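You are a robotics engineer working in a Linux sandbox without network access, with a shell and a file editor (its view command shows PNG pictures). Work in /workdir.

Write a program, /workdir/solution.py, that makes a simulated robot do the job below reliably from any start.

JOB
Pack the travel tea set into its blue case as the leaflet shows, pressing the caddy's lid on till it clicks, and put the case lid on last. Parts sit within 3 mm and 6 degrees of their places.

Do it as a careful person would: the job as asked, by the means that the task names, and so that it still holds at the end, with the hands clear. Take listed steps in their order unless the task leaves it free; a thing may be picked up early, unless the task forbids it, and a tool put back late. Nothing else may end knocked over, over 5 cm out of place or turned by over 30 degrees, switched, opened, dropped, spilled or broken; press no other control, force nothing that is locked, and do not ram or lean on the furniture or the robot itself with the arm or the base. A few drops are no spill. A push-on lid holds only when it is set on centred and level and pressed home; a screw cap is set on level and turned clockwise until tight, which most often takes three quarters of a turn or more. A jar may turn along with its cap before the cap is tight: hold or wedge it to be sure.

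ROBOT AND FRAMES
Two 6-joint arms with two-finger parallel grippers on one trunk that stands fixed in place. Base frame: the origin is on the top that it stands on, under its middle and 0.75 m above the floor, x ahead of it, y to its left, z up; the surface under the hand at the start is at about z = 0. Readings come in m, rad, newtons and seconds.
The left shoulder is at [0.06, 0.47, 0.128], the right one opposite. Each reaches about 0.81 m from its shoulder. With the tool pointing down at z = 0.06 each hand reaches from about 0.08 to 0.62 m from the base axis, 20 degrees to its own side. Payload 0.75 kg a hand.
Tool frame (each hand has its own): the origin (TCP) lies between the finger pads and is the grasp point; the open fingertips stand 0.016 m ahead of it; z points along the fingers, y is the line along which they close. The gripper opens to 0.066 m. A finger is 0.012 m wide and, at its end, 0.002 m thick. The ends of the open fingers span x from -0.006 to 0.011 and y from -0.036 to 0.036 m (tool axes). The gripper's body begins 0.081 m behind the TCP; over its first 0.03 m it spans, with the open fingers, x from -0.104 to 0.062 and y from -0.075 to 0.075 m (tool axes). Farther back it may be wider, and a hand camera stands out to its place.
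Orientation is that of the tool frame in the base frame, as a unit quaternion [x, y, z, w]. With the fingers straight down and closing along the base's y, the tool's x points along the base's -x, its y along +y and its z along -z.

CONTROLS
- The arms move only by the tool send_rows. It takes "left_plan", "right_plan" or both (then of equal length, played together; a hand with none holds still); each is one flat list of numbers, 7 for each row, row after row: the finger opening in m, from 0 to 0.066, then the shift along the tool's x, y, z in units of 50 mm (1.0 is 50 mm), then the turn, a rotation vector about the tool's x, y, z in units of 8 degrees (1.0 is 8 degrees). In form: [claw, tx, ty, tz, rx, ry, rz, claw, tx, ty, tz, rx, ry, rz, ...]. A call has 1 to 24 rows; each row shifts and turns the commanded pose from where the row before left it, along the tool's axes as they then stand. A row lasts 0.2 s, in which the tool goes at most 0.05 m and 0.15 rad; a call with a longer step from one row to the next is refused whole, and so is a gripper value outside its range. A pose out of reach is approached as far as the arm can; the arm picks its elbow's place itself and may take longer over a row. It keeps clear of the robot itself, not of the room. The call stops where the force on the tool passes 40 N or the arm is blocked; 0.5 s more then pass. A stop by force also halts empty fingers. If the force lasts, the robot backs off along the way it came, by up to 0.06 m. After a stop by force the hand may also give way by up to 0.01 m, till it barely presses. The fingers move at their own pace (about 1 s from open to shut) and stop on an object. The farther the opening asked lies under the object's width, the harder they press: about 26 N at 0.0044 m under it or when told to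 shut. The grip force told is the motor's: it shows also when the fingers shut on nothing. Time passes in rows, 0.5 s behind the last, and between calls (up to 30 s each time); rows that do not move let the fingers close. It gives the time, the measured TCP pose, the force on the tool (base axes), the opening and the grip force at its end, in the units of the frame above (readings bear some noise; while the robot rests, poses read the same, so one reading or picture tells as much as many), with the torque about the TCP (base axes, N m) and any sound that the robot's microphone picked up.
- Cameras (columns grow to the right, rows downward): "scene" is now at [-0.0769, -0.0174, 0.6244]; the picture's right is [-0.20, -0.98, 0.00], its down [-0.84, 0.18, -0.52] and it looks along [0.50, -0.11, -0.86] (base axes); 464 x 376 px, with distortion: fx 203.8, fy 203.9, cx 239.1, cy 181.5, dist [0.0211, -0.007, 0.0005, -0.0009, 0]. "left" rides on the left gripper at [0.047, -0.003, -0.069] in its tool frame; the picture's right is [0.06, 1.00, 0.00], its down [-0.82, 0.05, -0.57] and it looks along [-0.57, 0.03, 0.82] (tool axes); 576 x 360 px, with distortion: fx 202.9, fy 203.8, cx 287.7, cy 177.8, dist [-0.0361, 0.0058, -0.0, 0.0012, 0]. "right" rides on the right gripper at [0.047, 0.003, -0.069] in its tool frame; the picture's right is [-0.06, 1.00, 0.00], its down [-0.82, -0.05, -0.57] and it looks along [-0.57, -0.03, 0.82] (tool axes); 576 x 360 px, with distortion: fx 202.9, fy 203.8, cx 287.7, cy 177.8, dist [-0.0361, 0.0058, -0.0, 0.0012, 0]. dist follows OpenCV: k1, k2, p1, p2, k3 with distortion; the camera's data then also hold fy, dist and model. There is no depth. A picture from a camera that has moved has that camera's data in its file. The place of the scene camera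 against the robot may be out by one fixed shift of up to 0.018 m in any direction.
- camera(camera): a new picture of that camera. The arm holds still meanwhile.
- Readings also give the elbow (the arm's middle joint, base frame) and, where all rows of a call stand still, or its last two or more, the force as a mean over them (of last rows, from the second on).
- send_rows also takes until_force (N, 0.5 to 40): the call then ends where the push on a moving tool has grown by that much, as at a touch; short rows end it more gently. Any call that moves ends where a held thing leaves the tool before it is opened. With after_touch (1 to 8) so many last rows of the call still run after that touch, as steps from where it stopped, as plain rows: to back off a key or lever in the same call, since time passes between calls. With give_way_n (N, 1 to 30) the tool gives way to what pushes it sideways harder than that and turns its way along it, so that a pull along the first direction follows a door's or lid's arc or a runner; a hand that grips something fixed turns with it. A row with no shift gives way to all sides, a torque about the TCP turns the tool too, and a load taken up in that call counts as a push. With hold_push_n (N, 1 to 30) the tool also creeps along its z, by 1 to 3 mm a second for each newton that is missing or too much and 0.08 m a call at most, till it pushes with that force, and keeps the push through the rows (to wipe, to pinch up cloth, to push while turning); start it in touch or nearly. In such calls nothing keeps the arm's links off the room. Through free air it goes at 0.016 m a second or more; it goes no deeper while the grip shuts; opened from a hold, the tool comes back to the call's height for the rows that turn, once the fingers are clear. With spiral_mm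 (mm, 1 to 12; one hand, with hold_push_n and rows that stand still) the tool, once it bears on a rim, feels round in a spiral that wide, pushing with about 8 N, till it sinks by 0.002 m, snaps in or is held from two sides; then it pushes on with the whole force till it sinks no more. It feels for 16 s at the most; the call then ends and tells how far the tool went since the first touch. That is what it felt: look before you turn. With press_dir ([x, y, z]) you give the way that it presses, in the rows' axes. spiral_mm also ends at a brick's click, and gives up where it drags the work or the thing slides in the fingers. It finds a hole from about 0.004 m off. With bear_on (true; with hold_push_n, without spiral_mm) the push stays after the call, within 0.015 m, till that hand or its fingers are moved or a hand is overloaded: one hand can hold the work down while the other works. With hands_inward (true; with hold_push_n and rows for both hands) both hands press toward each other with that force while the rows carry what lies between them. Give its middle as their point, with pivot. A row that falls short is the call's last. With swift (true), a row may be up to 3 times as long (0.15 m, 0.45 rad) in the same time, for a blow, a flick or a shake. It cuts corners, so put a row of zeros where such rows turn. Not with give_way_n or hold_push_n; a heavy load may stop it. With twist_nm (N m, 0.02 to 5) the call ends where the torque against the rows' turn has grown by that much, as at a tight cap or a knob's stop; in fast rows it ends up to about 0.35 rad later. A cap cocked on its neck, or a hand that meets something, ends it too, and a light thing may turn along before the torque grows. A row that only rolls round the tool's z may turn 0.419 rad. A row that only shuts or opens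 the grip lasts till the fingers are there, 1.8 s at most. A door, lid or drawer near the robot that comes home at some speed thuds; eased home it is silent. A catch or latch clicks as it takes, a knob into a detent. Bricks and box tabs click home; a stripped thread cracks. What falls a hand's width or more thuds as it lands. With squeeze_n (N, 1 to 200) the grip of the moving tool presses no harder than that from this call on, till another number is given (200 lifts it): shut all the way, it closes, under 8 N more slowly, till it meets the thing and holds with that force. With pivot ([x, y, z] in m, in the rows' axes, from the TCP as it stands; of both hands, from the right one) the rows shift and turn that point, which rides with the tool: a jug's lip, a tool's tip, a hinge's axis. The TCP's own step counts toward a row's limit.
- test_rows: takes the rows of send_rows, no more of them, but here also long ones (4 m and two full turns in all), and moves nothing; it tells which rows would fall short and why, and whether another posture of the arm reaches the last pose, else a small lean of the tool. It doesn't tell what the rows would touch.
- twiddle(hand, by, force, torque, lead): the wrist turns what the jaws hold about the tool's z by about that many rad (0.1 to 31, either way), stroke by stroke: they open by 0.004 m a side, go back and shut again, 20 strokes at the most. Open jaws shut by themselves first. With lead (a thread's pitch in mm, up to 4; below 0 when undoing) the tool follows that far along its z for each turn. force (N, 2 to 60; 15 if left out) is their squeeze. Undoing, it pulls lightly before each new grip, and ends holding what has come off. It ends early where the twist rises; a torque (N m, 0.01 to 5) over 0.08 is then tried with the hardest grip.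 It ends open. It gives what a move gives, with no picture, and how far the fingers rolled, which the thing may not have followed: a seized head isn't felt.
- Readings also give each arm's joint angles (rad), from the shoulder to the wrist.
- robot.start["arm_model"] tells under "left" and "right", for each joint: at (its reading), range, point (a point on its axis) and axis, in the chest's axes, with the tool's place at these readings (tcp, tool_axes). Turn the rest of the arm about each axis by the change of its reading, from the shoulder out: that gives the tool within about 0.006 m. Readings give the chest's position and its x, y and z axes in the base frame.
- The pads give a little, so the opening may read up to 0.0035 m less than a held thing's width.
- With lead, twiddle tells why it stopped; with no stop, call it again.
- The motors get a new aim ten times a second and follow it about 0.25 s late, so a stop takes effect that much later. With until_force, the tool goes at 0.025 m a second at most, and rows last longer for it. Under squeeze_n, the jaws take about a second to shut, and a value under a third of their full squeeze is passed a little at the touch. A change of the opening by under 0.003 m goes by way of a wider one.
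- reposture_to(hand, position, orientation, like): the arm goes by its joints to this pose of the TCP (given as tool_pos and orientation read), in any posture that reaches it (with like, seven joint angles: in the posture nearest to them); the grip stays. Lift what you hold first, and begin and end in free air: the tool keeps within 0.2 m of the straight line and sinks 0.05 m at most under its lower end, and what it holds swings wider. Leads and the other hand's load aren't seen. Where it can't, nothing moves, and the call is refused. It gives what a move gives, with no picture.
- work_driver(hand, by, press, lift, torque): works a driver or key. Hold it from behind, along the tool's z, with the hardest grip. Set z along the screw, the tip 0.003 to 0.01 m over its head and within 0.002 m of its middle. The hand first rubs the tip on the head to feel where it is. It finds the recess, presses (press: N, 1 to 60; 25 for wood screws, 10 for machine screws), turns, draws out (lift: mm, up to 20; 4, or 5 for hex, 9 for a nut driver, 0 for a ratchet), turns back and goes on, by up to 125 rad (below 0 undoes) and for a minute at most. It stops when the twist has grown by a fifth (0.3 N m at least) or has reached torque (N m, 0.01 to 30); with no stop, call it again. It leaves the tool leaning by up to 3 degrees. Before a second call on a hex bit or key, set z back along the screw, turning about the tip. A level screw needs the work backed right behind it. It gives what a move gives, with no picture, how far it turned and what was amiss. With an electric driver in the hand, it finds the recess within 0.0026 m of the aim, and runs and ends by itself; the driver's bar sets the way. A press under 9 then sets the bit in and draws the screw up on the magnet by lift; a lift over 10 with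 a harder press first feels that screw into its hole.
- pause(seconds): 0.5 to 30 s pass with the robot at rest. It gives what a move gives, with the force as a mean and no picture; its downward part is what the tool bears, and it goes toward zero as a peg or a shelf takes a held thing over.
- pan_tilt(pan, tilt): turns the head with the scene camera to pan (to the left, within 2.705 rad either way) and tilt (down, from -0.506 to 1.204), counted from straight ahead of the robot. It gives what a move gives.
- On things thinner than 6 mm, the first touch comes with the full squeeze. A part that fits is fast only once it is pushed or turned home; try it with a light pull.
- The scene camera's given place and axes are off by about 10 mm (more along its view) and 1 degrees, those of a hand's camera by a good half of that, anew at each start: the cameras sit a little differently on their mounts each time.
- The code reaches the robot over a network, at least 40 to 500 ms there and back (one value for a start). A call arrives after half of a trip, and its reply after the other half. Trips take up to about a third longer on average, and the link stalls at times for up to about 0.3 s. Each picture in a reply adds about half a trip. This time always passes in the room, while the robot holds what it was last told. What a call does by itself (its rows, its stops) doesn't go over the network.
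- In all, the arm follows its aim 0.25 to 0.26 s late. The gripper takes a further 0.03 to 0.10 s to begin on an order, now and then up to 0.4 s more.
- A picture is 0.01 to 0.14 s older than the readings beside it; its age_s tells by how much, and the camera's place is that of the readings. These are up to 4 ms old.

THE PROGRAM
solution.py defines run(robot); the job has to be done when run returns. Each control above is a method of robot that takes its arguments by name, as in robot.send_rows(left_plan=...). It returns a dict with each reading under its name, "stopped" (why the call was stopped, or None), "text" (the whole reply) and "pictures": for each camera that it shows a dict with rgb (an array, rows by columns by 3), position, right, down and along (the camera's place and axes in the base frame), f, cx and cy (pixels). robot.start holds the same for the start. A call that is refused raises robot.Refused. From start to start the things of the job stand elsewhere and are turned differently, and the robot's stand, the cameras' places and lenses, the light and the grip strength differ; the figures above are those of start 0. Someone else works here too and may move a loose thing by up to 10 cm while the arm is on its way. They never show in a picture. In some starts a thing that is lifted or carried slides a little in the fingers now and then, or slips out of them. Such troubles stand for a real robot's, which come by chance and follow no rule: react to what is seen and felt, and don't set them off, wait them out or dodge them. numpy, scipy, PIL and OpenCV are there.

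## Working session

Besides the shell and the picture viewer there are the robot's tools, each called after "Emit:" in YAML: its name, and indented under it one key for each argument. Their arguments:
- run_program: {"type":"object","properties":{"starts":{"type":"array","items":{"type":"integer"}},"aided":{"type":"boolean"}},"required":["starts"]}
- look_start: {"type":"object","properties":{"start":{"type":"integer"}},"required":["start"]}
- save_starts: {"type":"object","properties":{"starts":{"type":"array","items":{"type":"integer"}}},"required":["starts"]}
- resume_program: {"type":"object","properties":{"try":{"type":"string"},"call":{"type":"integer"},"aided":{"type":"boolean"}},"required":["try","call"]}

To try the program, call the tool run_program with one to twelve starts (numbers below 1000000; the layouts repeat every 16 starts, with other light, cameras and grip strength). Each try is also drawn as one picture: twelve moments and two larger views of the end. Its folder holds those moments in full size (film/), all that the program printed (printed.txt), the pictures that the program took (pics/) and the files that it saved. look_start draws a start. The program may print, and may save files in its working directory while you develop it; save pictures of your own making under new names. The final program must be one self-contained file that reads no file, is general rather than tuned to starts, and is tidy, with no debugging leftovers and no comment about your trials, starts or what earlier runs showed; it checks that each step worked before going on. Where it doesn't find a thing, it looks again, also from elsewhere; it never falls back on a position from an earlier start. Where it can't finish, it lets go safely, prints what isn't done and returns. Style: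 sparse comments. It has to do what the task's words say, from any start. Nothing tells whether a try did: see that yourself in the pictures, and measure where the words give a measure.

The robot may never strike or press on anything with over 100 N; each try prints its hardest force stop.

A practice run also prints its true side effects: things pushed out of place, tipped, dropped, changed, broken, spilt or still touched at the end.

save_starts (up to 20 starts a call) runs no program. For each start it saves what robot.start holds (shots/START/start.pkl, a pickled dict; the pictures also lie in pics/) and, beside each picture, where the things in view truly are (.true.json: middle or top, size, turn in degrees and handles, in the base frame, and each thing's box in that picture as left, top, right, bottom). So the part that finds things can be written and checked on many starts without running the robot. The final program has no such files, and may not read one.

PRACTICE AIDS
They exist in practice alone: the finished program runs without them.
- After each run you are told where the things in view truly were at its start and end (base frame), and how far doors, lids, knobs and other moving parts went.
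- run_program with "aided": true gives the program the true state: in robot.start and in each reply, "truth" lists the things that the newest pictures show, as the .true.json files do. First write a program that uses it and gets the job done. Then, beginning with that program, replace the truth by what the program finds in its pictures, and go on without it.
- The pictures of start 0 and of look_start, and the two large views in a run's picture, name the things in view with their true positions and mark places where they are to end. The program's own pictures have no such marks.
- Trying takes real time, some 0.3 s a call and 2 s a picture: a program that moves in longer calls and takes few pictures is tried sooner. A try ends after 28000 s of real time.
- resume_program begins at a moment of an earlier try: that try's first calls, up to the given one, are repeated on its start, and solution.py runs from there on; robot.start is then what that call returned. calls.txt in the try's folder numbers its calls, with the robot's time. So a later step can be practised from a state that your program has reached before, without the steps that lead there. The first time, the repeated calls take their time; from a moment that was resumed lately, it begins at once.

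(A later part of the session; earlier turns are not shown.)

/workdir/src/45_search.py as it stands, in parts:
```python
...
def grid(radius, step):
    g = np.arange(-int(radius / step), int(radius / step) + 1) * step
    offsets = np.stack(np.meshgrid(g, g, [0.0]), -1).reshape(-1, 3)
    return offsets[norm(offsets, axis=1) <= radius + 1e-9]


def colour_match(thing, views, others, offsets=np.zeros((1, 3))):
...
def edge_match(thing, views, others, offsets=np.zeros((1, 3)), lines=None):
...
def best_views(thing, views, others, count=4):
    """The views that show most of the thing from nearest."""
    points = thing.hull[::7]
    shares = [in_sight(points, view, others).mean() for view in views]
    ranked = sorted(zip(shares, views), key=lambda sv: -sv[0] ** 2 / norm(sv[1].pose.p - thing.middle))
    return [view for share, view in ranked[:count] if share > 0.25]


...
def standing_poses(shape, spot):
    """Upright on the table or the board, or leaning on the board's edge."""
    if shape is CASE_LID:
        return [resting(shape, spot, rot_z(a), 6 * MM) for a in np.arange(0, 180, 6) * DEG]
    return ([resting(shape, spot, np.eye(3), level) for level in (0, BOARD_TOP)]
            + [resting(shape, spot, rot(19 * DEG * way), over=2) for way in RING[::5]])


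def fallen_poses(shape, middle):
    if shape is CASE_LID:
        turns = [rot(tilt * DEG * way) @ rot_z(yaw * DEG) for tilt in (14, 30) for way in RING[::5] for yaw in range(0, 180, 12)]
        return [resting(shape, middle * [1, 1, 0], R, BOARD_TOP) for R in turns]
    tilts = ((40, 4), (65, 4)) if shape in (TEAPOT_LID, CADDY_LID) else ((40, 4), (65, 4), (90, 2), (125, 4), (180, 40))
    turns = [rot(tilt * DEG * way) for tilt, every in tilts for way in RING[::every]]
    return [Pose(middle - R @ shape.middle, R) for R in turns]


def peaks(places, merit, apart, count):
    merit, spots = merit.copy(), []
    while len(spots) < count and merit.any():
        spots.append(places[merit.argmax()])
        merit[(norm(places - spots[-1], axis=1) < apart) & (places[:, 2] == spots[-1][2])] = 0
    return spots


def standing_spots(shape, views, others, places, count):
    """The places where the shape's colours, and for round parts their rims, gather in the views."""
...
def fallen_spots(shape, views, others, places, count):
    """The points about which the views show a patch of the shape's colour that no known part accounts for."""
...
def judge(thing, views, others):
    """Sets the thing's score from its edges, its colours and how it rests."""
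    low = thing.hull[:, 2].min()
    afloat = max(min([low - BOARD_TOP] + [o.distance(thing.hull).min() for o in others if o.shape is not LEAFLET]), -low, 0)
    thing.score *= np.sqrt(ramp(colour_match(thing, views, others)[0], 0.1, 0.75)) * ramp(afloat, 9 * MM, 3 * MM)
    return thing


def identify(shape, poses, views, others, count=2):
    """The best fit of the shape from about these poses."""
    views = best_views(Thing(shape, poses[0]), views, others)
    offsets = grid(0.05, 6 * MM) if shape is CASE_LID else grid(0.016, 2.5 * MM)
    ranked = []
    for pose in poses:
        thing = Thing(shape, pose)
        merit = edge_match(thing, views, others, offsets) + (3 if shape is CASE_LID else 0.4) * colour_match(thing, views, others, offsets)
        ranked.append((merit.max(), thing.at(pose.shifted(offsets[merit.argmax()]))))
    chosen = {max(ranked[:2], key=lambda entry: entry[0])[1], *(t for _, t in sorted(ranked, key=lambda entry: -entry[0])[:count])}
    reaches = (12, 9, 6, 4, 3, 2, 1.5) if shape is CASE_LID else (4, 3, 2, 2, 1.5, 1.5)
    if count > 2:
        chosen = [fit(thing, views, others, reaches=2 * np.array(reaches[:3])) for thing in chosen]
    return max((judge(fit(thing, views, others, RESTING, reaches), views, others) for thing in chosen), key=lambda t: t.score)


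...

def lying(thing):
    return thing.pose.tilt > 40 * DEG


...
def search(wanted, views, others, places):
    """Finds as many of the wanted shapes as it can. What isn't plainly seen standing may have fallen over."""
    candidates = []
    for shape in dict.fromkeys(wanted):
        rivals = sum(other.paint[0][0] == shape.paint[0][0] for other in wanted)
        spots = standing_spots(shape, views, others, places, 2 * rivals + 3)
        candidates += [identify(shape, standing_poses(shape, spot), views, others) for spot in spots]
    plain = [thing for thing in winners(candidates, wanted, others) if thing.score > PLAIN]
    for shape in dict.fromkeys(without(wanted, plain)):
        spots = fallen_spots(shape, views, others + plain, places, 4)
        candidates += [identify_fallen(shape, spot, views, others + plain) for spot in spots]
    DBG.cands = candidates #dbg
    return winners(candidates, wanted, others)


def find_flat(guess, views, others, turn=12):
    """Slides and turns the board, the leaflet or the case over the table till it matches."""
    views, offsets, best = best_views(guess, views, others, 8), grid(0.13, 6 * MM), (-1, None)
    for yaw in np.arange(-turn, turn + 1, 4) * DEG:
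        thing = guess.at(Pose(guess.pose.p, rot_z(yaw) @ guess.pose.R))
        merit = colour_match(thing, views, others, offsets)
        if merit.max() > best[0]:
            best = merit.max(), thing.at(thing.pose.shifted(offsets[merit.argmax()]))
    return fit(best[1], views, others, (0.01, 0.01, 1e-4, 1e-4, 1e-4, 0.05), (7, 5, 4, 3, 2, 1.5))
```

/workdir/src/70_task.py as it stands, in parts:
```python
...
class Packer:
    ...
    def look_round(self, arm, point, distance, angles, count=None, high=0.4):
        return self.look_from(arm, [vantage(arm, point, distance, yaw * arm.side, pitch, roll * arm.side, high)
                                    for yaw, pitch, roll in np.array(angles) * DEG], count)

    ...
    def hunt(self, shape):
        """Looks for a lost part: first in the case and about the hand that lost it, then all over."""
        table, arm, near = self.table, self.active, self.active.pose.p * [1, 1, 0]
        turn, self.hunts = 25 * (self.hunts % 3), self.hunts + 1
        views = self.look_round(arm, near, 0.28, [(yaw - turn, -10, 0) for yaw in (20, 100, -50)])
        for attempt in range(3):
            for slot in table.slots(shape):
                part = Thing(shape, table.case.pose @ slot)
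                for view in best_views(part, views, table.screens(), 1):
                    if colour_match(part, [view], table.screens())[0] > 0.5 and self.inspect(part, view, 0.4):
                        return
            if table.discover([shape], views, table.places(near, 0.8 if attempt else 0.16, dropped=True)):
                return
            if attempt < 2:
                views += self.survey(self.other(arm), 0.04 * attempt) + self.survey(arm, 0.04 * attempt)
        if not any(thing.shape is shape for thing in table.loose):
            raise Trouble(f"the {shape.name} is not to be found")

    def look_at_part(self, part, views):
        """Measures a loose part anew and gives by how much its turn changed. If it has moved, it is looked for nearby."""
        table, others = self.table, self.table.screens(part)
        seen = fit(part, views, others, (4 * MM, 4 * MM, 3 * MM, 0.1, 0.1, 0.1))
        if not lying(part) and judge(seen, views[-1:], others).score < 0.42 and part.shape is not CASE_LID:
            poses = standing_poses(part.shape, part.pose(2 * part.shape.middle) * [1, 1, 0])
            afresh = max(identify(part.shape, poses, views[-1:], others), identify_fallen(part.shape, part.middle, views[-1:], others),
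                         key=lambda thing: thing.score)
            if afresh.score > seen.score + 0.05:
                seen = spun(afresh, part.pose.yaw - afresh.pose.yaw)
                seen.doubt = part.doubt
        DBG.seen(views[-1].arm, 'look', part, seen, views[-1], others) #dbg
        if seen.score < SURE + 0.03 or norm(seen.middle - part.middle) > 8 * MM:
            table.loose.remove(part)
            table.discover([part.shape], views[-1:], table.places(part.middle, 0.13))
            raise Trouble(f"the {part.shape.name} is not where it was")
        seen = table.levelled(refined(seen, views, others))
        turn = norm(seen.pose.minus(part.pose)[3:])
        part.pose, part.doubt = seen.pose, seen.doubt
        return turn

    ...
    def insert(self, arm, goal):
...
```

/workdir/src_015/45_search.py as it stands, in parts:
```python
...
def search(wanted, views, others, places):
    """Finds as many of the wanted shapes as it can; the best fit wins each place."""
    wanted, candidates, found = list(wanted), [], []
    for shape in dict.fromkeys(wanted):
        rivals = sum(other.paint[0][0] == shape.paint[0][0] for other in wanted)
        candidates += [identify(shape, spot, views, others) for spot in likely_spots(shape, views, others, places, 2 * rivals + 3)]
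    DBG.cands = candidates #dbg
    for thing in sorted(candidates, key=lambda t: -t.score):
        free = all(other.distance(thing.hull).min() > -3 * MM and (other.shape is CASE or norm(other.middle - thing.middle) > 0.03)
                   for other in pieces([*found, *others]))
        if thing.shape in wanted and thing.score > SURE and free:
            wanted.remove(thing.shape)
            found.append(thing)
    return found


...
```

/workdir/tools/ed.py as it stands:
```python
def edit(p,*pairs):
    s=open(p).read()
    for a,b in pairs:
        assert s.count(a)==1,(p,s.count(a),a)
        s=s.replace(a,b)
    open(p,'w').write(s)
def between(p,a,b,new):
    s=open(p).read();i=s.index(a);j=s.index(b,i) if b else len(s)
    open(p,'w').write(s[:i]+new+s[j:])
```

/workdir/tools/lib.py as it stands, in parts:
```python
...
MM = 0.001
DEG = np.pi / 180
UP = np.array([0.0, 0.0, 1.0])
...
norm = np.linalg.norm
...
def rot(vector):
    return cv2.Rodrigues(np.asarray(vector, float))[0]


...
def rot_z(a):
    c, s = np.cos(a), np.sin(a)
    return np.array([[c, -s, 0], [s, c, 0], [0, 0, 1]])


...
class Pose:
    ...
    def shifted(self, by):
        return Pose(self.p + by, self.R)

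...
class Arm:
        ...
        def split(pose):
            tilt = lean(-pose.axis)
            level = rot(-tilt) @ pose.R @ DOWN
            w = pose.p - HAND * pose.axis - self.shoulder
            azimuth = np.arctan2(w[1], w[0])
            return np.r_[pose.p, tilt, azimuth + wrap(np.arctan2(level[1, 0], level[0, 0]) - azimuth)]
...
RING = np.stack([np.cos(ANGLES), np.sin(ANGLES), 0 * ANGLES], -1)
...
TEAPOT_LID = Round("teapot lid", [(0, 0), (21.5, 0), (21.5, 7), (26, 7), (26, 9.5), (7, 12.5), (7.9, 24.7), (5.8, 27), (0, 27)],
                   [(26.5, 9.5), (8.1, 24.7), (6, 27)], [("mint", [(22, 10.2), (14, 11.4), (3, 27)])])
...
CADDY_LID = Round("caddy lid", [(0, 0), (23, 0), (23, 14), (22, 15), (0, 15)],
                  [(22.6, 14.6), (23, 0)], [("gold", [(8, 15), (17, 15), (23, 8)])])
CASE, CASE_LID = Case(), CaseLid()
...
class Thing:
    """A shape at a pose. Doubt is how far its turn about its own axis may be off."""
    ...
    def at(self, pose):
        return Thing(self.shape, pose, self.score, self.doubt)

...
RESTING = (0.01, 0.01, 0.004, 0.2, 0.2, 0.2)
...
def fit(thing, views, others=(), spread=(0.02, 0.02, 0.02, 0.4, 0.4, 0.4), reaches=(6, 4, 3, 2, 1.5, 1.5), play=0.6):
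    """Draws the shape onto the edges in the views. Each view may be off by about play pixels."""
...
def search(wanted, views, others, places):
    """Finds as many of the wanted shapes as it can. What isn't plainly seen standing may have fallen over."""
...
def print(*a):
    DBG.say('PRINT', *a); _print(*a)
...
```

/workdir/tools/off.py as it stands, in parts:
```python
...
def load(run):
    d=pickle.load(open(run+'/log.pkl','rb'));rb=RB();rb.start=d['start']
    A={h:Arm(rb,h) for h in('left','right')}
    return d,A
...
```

View /workdir/v/a.png

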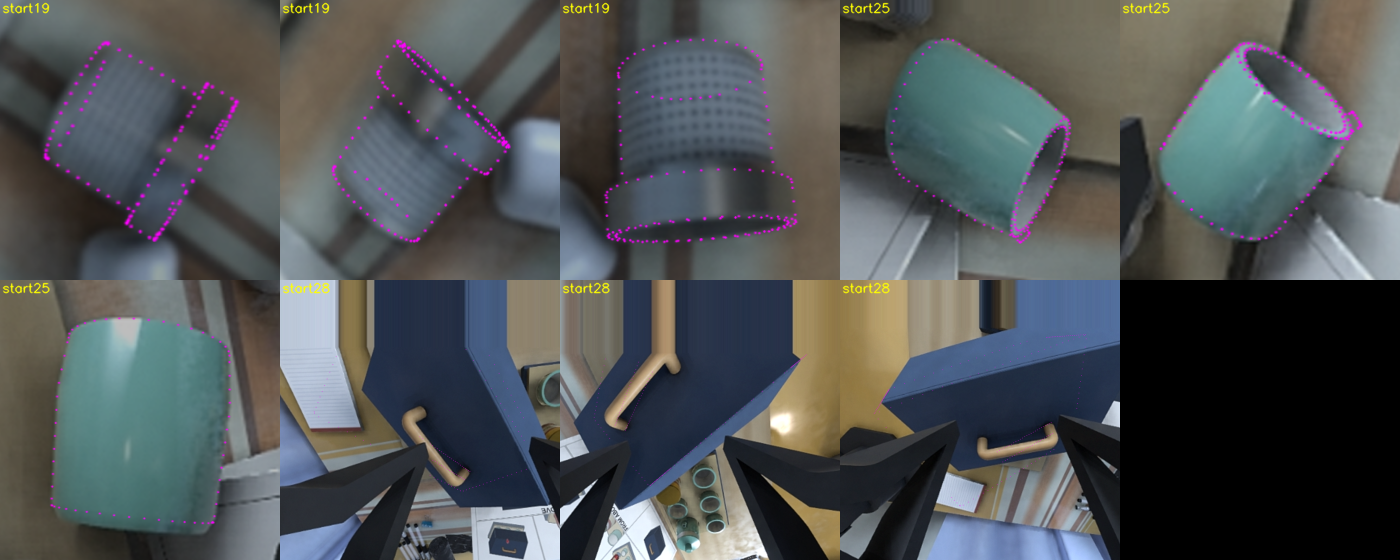

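```bash
cd /workdir && python3 - <<'E'
import sys;sys.path.insert(0,'tools')
from ed import *
between('src/45_search.py','def fallen_poses','def peaks','''def fallen_poses(shape, middle):
    tilts = ((40, 4), (65, 4)) if shape in (TEAPOT_LID, CADDY_LID) else ((40, 4), (65, 4), (87, 1), (125, 4), (180, 40))
    turns = [rot(tilt * DEG * way) for tilt, every in tilts for way in RING[::every]]
    return [Pose(middle - R @ shape.middle, R) for R in turns]


''')
between('src/45_search.py','def identify(','def lying','''def promising(shape, poses, views, others, offsets):
    """For each pose its merit, and the shape shifted to where it matches best."""
    ranked = []
    for pose in poses:
        thing = Thing(shape, pose)
        merit = edge_match(thing, views, others, offsets) + (3 if shape is CASE_LID else 0.4) * colour_match(thing, views, others, offsets)
        ranked.append((merit.max(), thing.at(pose.shifted(offsets[merit.argmax()]))))
    return ranked


def best(ranked, count):
    return [thing for _, thing in sorted(ranked, key=lambda entry: -entry[0])[:count]]


def best_fit(guesses, views, others, reaches):
    return max((judge(fit(guess, views, others, RESTING, reaches), views, others) for guess in guesses), key=lambda thing: thing.score)


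def identify(shape, spot, views, others):
    """The best fit of the shape standing about this spot."""
    poses = standing_poses(shape, spot)
    views = best_views(Thing(shape, poses[0]), views, others)
    ranked = promising(shape, poses, views, others, grid(0.05, 6 * MM) if shape is CASE_LID else grid(0.016, 2.5 * MM))
    reaches = (12, 9, 6, 4, 3, 2, 1.5) if shape is CASE_LID else (4, 3, 2, 2, 1.5, 1.5)
    return best_fit({*best(ranked[:2], 1), *best(ranked, 2)}, views, others, reaches)


def identify_fallen(shape, middle, views, others):
    """Parts mostly stand, so a fallen one has to fit better to be believed."""
    poses = fallen_poses(shape, middle)
    views = best_views(Thing(shape, poses[0]), views, others)
    offsets = np.vstack([grid(0.016, 2.5 * MM) + dz * UP for dz in (-6 * MM, 0, 6 * MM)])
    guesses = [fit(guess, views, others, reaches=(5, 4, 3)) for guess in best(promising(shape, poses, views, others, offsets), 8)]
    thing = best_fit(guesses, views, others, (3, 2, 1.5, 1.5))
    thing.score *= 0.85
    return thing


def identify_leaning(lid, views, others):
    """A dropped case lid may lean on something; an upright fit still gets its handle right."""
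    views, handle = best_views(lid, views, others), CASE_LID.BAR_HEIGHT * UP
    poses = [Pose(lid.pose(handle), rot(tilt) @ rot_z(lid.pose.yaw)) @ Pose(-handle) for tilt in grid(45 * DEG, 6 * DEG)]
    guesses = [fit(guess, views, others, reaches=(16, 12, 9)) for guess in best(promising(CASE_LID, poses, views, others, grid(0.02, 0.01)), 8)]
    return best_fit(guesses, views, others, (6, 4, 3, 2, 1.5))


''')
edit('src/45_search.py',
('''    if shape is CASE_LID:
        return standing_spots(shape, views, others, places, 1)
''',''),
('''identify(shape, standing_poses(shape, spot), views, others) for''','''identify(shape, spot, views, others) for'''),
('''        spots = fallen_spots(shape, views, others + plain, places, 4)
        candidates += [identify_fallen(shape, spot, views, others + plain) for spot in spots]
''','''        known = others + plain
        if shape is CASE_LID:
            candidates += [identify_leaning(lid, views, known) for lid in best([(t.support, t) for t in candidates if t.shape is shape], 2)]
        else:
            candidates += [identify_fallen(shape, spot, views, known) for spot in fallen_spots(shape, views, known, places, 4)]
'''),
('''    views, offsets, best = best_views(guess, views, others, 8), grid(0.13, 6 * MM), (-1, None)
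''','''    views, offsets, ranked = best_views(guess, views, others, 8), grid(0.13, 6 * MM), []
'''),
('''        if merit.max() > best[0]:
            best = merit.max(), thing.at(thing.pose.shifted(offsets[merit.argmax()]))
    return fit(best[1], views''','''        ranked.append((merit.max(), thing.at(thing.pose.shifted(offsets[merit.argmax()]))))
    return fit(leaders(ranked, 1)[0], views'''))
s=open('src/45_search.py').read();import re
s=re.sub(r'(?<![_\w])best\(','leaders(',s);open('src/45_search.py','w').write(s)
edit('src/70_task.py',
('''            poses = standing_poses(part.shape, part.pose(2 * part.shape.middle) * [1, 1, 0])
            afresh = max(identify(part.shape, poses, views[-1:], others), identify_fallen(part.shape, part.middle, views[-1:], others),
                         key=lambda thing: thing.score)
''','''            afresh = max(identify(part.shape, part.pose(2 * part.shape.middle) * [1, 1, 0], views[-1:], others),
                         identify_fallen(part.shape, part.middle, views[-1:], others), key=lambda thing: thing.score)
'''),
('''        views = self.look_round(arm, near, 0.28, [''','''        views = self.look_round(arm, near, 0.42 if shape is CASE_LID else 0.28, ['''))
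E
python3 /tmp/t3.py; python3 tools/tfall.py | sed 's/np.float64//g;s/array//g' | cut -c1-170
```

```text
018_start28 [109, 110, 111] 16.2s [(array([ 336.0, -261.0,   93.0]), array([ 0.2, -0.5,  0.9]), 113, 0.73)] truth [([0.342, -0.259, 0.098], 31, -156.0)] [0.73, 0.2, 0.17]
018_start28 [109, 110, 111, 112, 113, 114, 115, 116, 117, 118, 119] 18.7s [(array([ 336.0, -261.0,   93.0]), array([ 0.2, -0.5,  0.9]), 113, 0.75)] truth [([0.342, -0.259, 0.098], 31, -156.0)] [0.75, 0.28, 0.22]
018_start27 [29, 30, 31] 1.9s [(array([288.0,  85.0,  46.0]), array([-0.0, -0.0,  1.0]), 0, 0.62)] truth [([0.292, 0.083, 0.051], 0, 52.0)] [0.62, 0.62, 0.61]
018_start25 [30, 31, 32] 7.5s [(array([198.0,  34.0,  34.0]), array([-0.1,  0.0, -1.0]), 141, 0.32)] truth [([0.202, 0.033, 0.037], 180, 25.0)] [0.32, 0.21, 0.21]
018_start25 [49] 2.3s [(array([208.0,  46.0,  35.0]), array([ 0.4,  0.5, -0.8]), -5, 0.39)] truth [([0.202, 0.033, 0.037], 180, 25.0)] [0.39, 0.26, 0.25]
018_start25 [22, 23, 24] 5.3s [(array([447.0, 176.0,  39.0]), array([0.4, 0.9, 0.1]), 12, 0.34)] truth [([0.448, 0.172, 0.032], 86, -4.0)] [0.34, 0.27, 0.25]
018_start25 [22, 23, 24, 25] 7.6s [(array([448.0, 176.0,  40.0]), array([0.4, 0.9, 0.1]), 16, 0.36)] truth [([0.448, 0.172, 0.032], 86, -4.0)] [0.36, 0.12, 0.12]
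018_start19 [31, 32, 33] 6.0s [(array([506.0, 179.0,  25.0]), array([-0.0, -1.0,  0.1]), -1, 0.28)] truth [([0.506, 0.206, 0.023], 82, -26.0)] [0.28, 0.24, 0.18]
018_start19 [31, 32, 33, 34] 9.9s [(array([505.0, 209.0,  24.0]), array([-0.1,  1.0,  0.1]), 6, 0.26)] truth [([0.506, 0.206, 0.023], 82, -26.0)] [0.26, 0.25, 0.16]
018_start15 [27, 28, 29] 7.1s [(array([506.0, 239.0,  32.0]), array([0.3, 0.9, 0.2]), 12, 0.5)] truth [([0.5, 0.239, 0.026], 82, 152.0)] [0.5, 0.21, 0.17]
018_start15 [21, 27, 34] 7.6s [(array([506.0, 238.0,  32.0]), array([0.3, 1.0, 0.1]), -2, 0.34)] truth [([0.5, 0.239, 0.026], 82, 152.0)] [0.34, 0.1, 0.09]
015_start4 [59] 3.6s [(([319.0, -58.0,  50.0]), 62, (0.57))] truth [([0.316, -0.056, 0.05], 62)] [(0.57), (0.57), (0.57), (0.36)]
015_start4 [60] 3.7s [(([319.0, -58.0,  48.0]), 62, (0.44))] truth [([0.316, -0.056, 0.05], 62)] [(0.55), (0.44), (0.43), (0.43)]
015_start4 [61] 2.8s [(([318.0, -58.0,  50.0]), 62, (0.37))] truth [([0.316, -0.056, 0.05], 62)] [(0.37), (0.36), (0.35), (0.29)]
015_start4 [62, 63, 64] 12.7s [(([318.0, -58.0,  49.0]), 62, (0.44))] truth [([0.316, -0.056, 0.05], 62)] [(0.44), (0.44), (0.24), (0.24)]
015_start4 [62, 63, 64, 65, 66, 67, 68, 69, 70, 71, 72, 73, 74, 75, 76, 77] 18.5s [(([318.0, -58.0,  50.0]), 63, (0.41))] truth [([0.316, -0.056, 0.05], 62)] [(0.41), (0.
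015_start4 [101] 1.8s [(([228.0, 119.0,  32.0]), 126, (0.3))] truth [([0.219, 0.121, 0.031], 88)] [(0.3), (0.29), (0.21), (0.15)]
015_start4 [102, 103, 104] 5.9s [(([224.0, 119.0,  30.0]), 82, (0.41))] truth [([0.219, 0.121, 0.031], 88)] [(0.41), (0.35), (0.3), (0.29)]
015_start4 [111] 2.3s [(([222.0, 119.0,  30.0]), 86, (0.4))] truth [([0.219, 0.121, 0.031], 88)] [(0.4), (0.34), (0.24), (0.21)]
015_start4 [112] 2.0s [(([225.0, 137.0,  35.0]), 95, (0.29))] truth [([0.219, 0.121, 0.031], 88)] [(0.29), (0.27), (0.24), (0.2)]
015_start4 [113] 1.5s [(([226.0, 121.0,  26.0]), 82, (0.33))] truth [([0.219, 0.121, 0.031], 88)] [(0.33), (0.31), (0.26), (0.19)]
015_start4 [114, 115, 116] 6.4s [(([223.0, 120.0,  31.0]), 84, (0.44))] truth [([0.219, 0.121, 0.031], 88)] [(0.53), (0.44), (0.38), (0.29)]
015_start4 [117] 2.5s [(([379.0,  83.0,  61.0]), 14, (0.36))] truth [([0.219, 0.121, 0.031], 88)] [(0.36), (0.32), (0.31), (0.3)]
015_start4 [118] 2.9s [(([221.0, 120.0,  31.0]), 88, (0.5))] truth [([0.219, 0.121, 0.031], 88)] [(0.5), (0.5), (0.27), (0.2)]
015_start4 [119] 2.4s [(([245.0, 117.0,  30.0]), 120, (0.41))] truth [([0.219, 0.121, 0.031], 88)] [(0.41), (0.4), (0.35), (0.32)]
015_start4 [121, 122, 123] 6.3s [(([225.0, 121.0,  21.0]), 88, (0.39))] truth [([0.219, 0.121, 0.031], 88)] [(0.54), (0.39), (0.37), (0.26)]
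015_start4 [124] 1.9s [(([228.0, 118.0,  21.0]), 80, (0.37))] truth [([0.219, 0.121, 0.031], 88)] [(0.37), (0.36), (0.32), (0.27)]
015_start4 [125] 2.2s [(([221.0, 120.0,  31.0]), 88, (0.49))] truth [([0.219, 0.121, 0.031], 88)] [(0.49), (0.47), (0.19), (0.18)]
015_start5 [61, 62, 63] 4.3s [(([ 383.0, -232.0,   26.0]), 90, (0.43))] truth [([0.384, -0.228, 0.032], 90)] [(0.43), (0.42), (0.17), (0.15)]
015_start5 [64] 2.7s [(([ 382.0, -229.0,   31.0]), 89, (0.5))] truth [([0.384, -0.228, 0.032], 90)] [(0.5), (0.35), (0.13), (0.13)]
```

```bash
cd /workdir && python3 - <<'E'
import glob,re,numpy as np
for r in sorted(glob.glob('runs/01[2568]*')):
    prev=None;out=[]
    for l in open(r+'/debug.txt'):
        m=re.search(r'#\d+ hand (.*?) s=(\S+) n=\d+ \[(.*?)\] \[(.*?)\] \[(.*?)\]',l)
        if m and prev=='first':
            d=np.array(m.group(3).split(),float);a=np.array(m.group(4).split(),float)
            if np.linalg.norm(d)>2.5 or np.linalg.norm(a[:2])>5: out.append((m.group(1),m.group(2),d.tolist(),a.round().tolist()))
            prev=None
        elif m and prev=='grasp': prev='first'
        if 'grasp error' in l: prev='grasp'
        if 'DROP' in l or 'slipped' in l: prev=None
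    if out: print(r[5:],out)
E
for f in 012_start5 015_start5 016_start15; do grep -B3 -A1 "left the tool" runs/$f/debug.txt | grep -E "hand|left the tool" | cut -c1-110; done; python3 - <<'E'
import pickle
for r in ('012_start1','012_start5','015_start5','016_start15'):
    d=pickle.load(open(f'/workdir/runs/{r}/log.pkl','rb'))
    for c in d['calls']:
        if 'left the tool' in c['text']: print(r,c['t'],c['n'],'width',c['w'],c['p'].round(3))
E
```

```text
012_start1 [('case lid', '0.64', [-0.1, 0.9, -6.1], [-0.0, 0.0, -0.0]), ('case lid', '0.62', [-0.1, -0.7, -6.6], [0.0, 0.0, 0.0]), ('case lid', '0.61', [-0.0, 0.3, -3.4], [0.0, -0.0, 0.0])]
012_start2 [('caddy lid', '0.51', [-3.4, 1.0, 5.9], [-1.0, -5.0, -0.0])]
012_start4 [('teapot lid', '0.48', [0.5, -1.3, 0.4], [-8.0, -4.0, 0.0]), ('caddy lid', '0.25', [-0.8, 0.8, -7.4], [12.0, 3.0, 0.0])]
015_start1 [('cup', '0.59', [-0.1, 0.0, 3.8], [0.0, -0.0, -0.0])]
 194   #32 hand teapot lid s=0.41 n=29 [0.0 0.1 0.7] [0.1 0.2 0.0] [3.1 0.1 9.7]
 196    TEXT stopped in row 8 (left hand): the held thing left the tool; the commanded pose is now the measure
 546   #97 hand case lid s=0.58 n=29 [ 0.2 -0.2  0.4] [ 0.0 -0.3 -0.1] [ 2.7 -0.2  5.5]
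 548    TEXT stopped in row 7 (right hand): the held thing left the tool; the commanded pose is now the measur
 580   #103 hand case lid s=0.58 n=29 [ 0.3 -0.1  0.1] [ 0.1 -0.1 -0.2] [ 2.8 -0.2  7.4]
 583    TEXT stopped in row 10 (right hand): the held thing left the tool; the commanded pose is now the measu
 380   #60 hand caddy s=0.64 n=0 [-0.2  0.0  1.3] [0.1 0.0 1.0] [ 2.6 -0.2  3.3]
 382    TEXT stopped in row 8 (right hand): the held thing left the tool; the commanded pose is now the measur
 112   #16 hand teapot s=0.49 n=60 [-0.3 -0.2  0.7] [-0.1 -0.2 -0.8] [2.9 0.2 6.2]
 115    TEXT stopped in row 12 (left hand): the held thing left the tool; the commanded pose is now the measur
012_start1 983.6 13 width 0.0001 [ 0.308 -0.211  0.242]
012_start5 196.5 18 width 0.0002 [0.176 0.042 0.144]
012_start5 548.1 18 width 0.0 [ 0.235 -0.159  0.254]
012_start5 582.6 19 width 0.0001 [ 0.25  -0.139  0.252]
015_start5 382.2 8 width 0.0002 [ 0.392 -0.09   0.104]
016_start15 115.3 12 width 0.0001 [0.383 0.032 0.115]Traceback (most recent call last):
  File "<stdin>", line 4, in <module>
FileNotFoundError: [Errno 2] No such file or directory: 'runs/015_start10/debug.txt'
```

```bash
cd /workdir && ls && wc -l src/*.py && cat tools/hook_drop.py && cat tools/build.py
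```

```text
pics
runs
shots
solution.py
src
src_015
src_018
start0
tools
v
  192 src/10_geom.py
  233 src/20_arm.py
  239 src/30_shapes.py
   86 src/40_vision.py
  274 src/45_search.py
   82 src/50_calib.py
  188 src/60_plan.py
  162 src/65_table.py
  483 src/70_task.py
 1939 total
# dev only: drops parts on their way, to exercise the recovery
TRIES = 8
_go = Packer.go
def go(self, arm, target):
    if arm.load and not hasattr(self, 'rng'):
        self.rng = np.random.default_rng(int(abs(self.table.case.pose.p[0]) * 1e7) % 100000 + SEED); self.dropped = set()
    k = len(self.table.packed)
    if arm.load and k not in self.dropped:
        self.dropped.add(k)
        if self.rng.random() < ODDS.get(arm.load.shape.name, 0.5):
            ways = route(arm, target, self.in_the_way(arm)); f = self.rng.uniform(0.15, 0.95)
            across = arm.line(ways[0], ways[-2], 0.005)
            arm.move(ways[0], across[int(f * len(across))], step=0.025)
            DBG.say('DROP', arm.load.shape.name, f, (arm.pose @ arm.load.pose).p * 1000)
            arm.set_opening(arm.width + 0.009); arm.hold_still(2); arm.set_opening(0)
    _go(self, arm, target)
Packer.go = go
SEED = 0
ODDS = {'cup': 0.3}
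import sys,glob
# build.py final | dev [extra.py] | lib
mode=sys.argv[1]
s=''.join(open(f).read() for f in sorted(glob.glob('/workdir/src/*.py')))
if mode=='final':
    s=''.join(l for l in s.splitlines(True) if '#dbg' not in l)
else:
    s+=open('/workdir/tools/dbg0.py').read()
    for f in sys.argv[2:]: s+='\n\n'+open(f).read()
open('/workdir/tools/lib.py' if mode=='lib' else '/workdir/solution.py','w').write(s)
```

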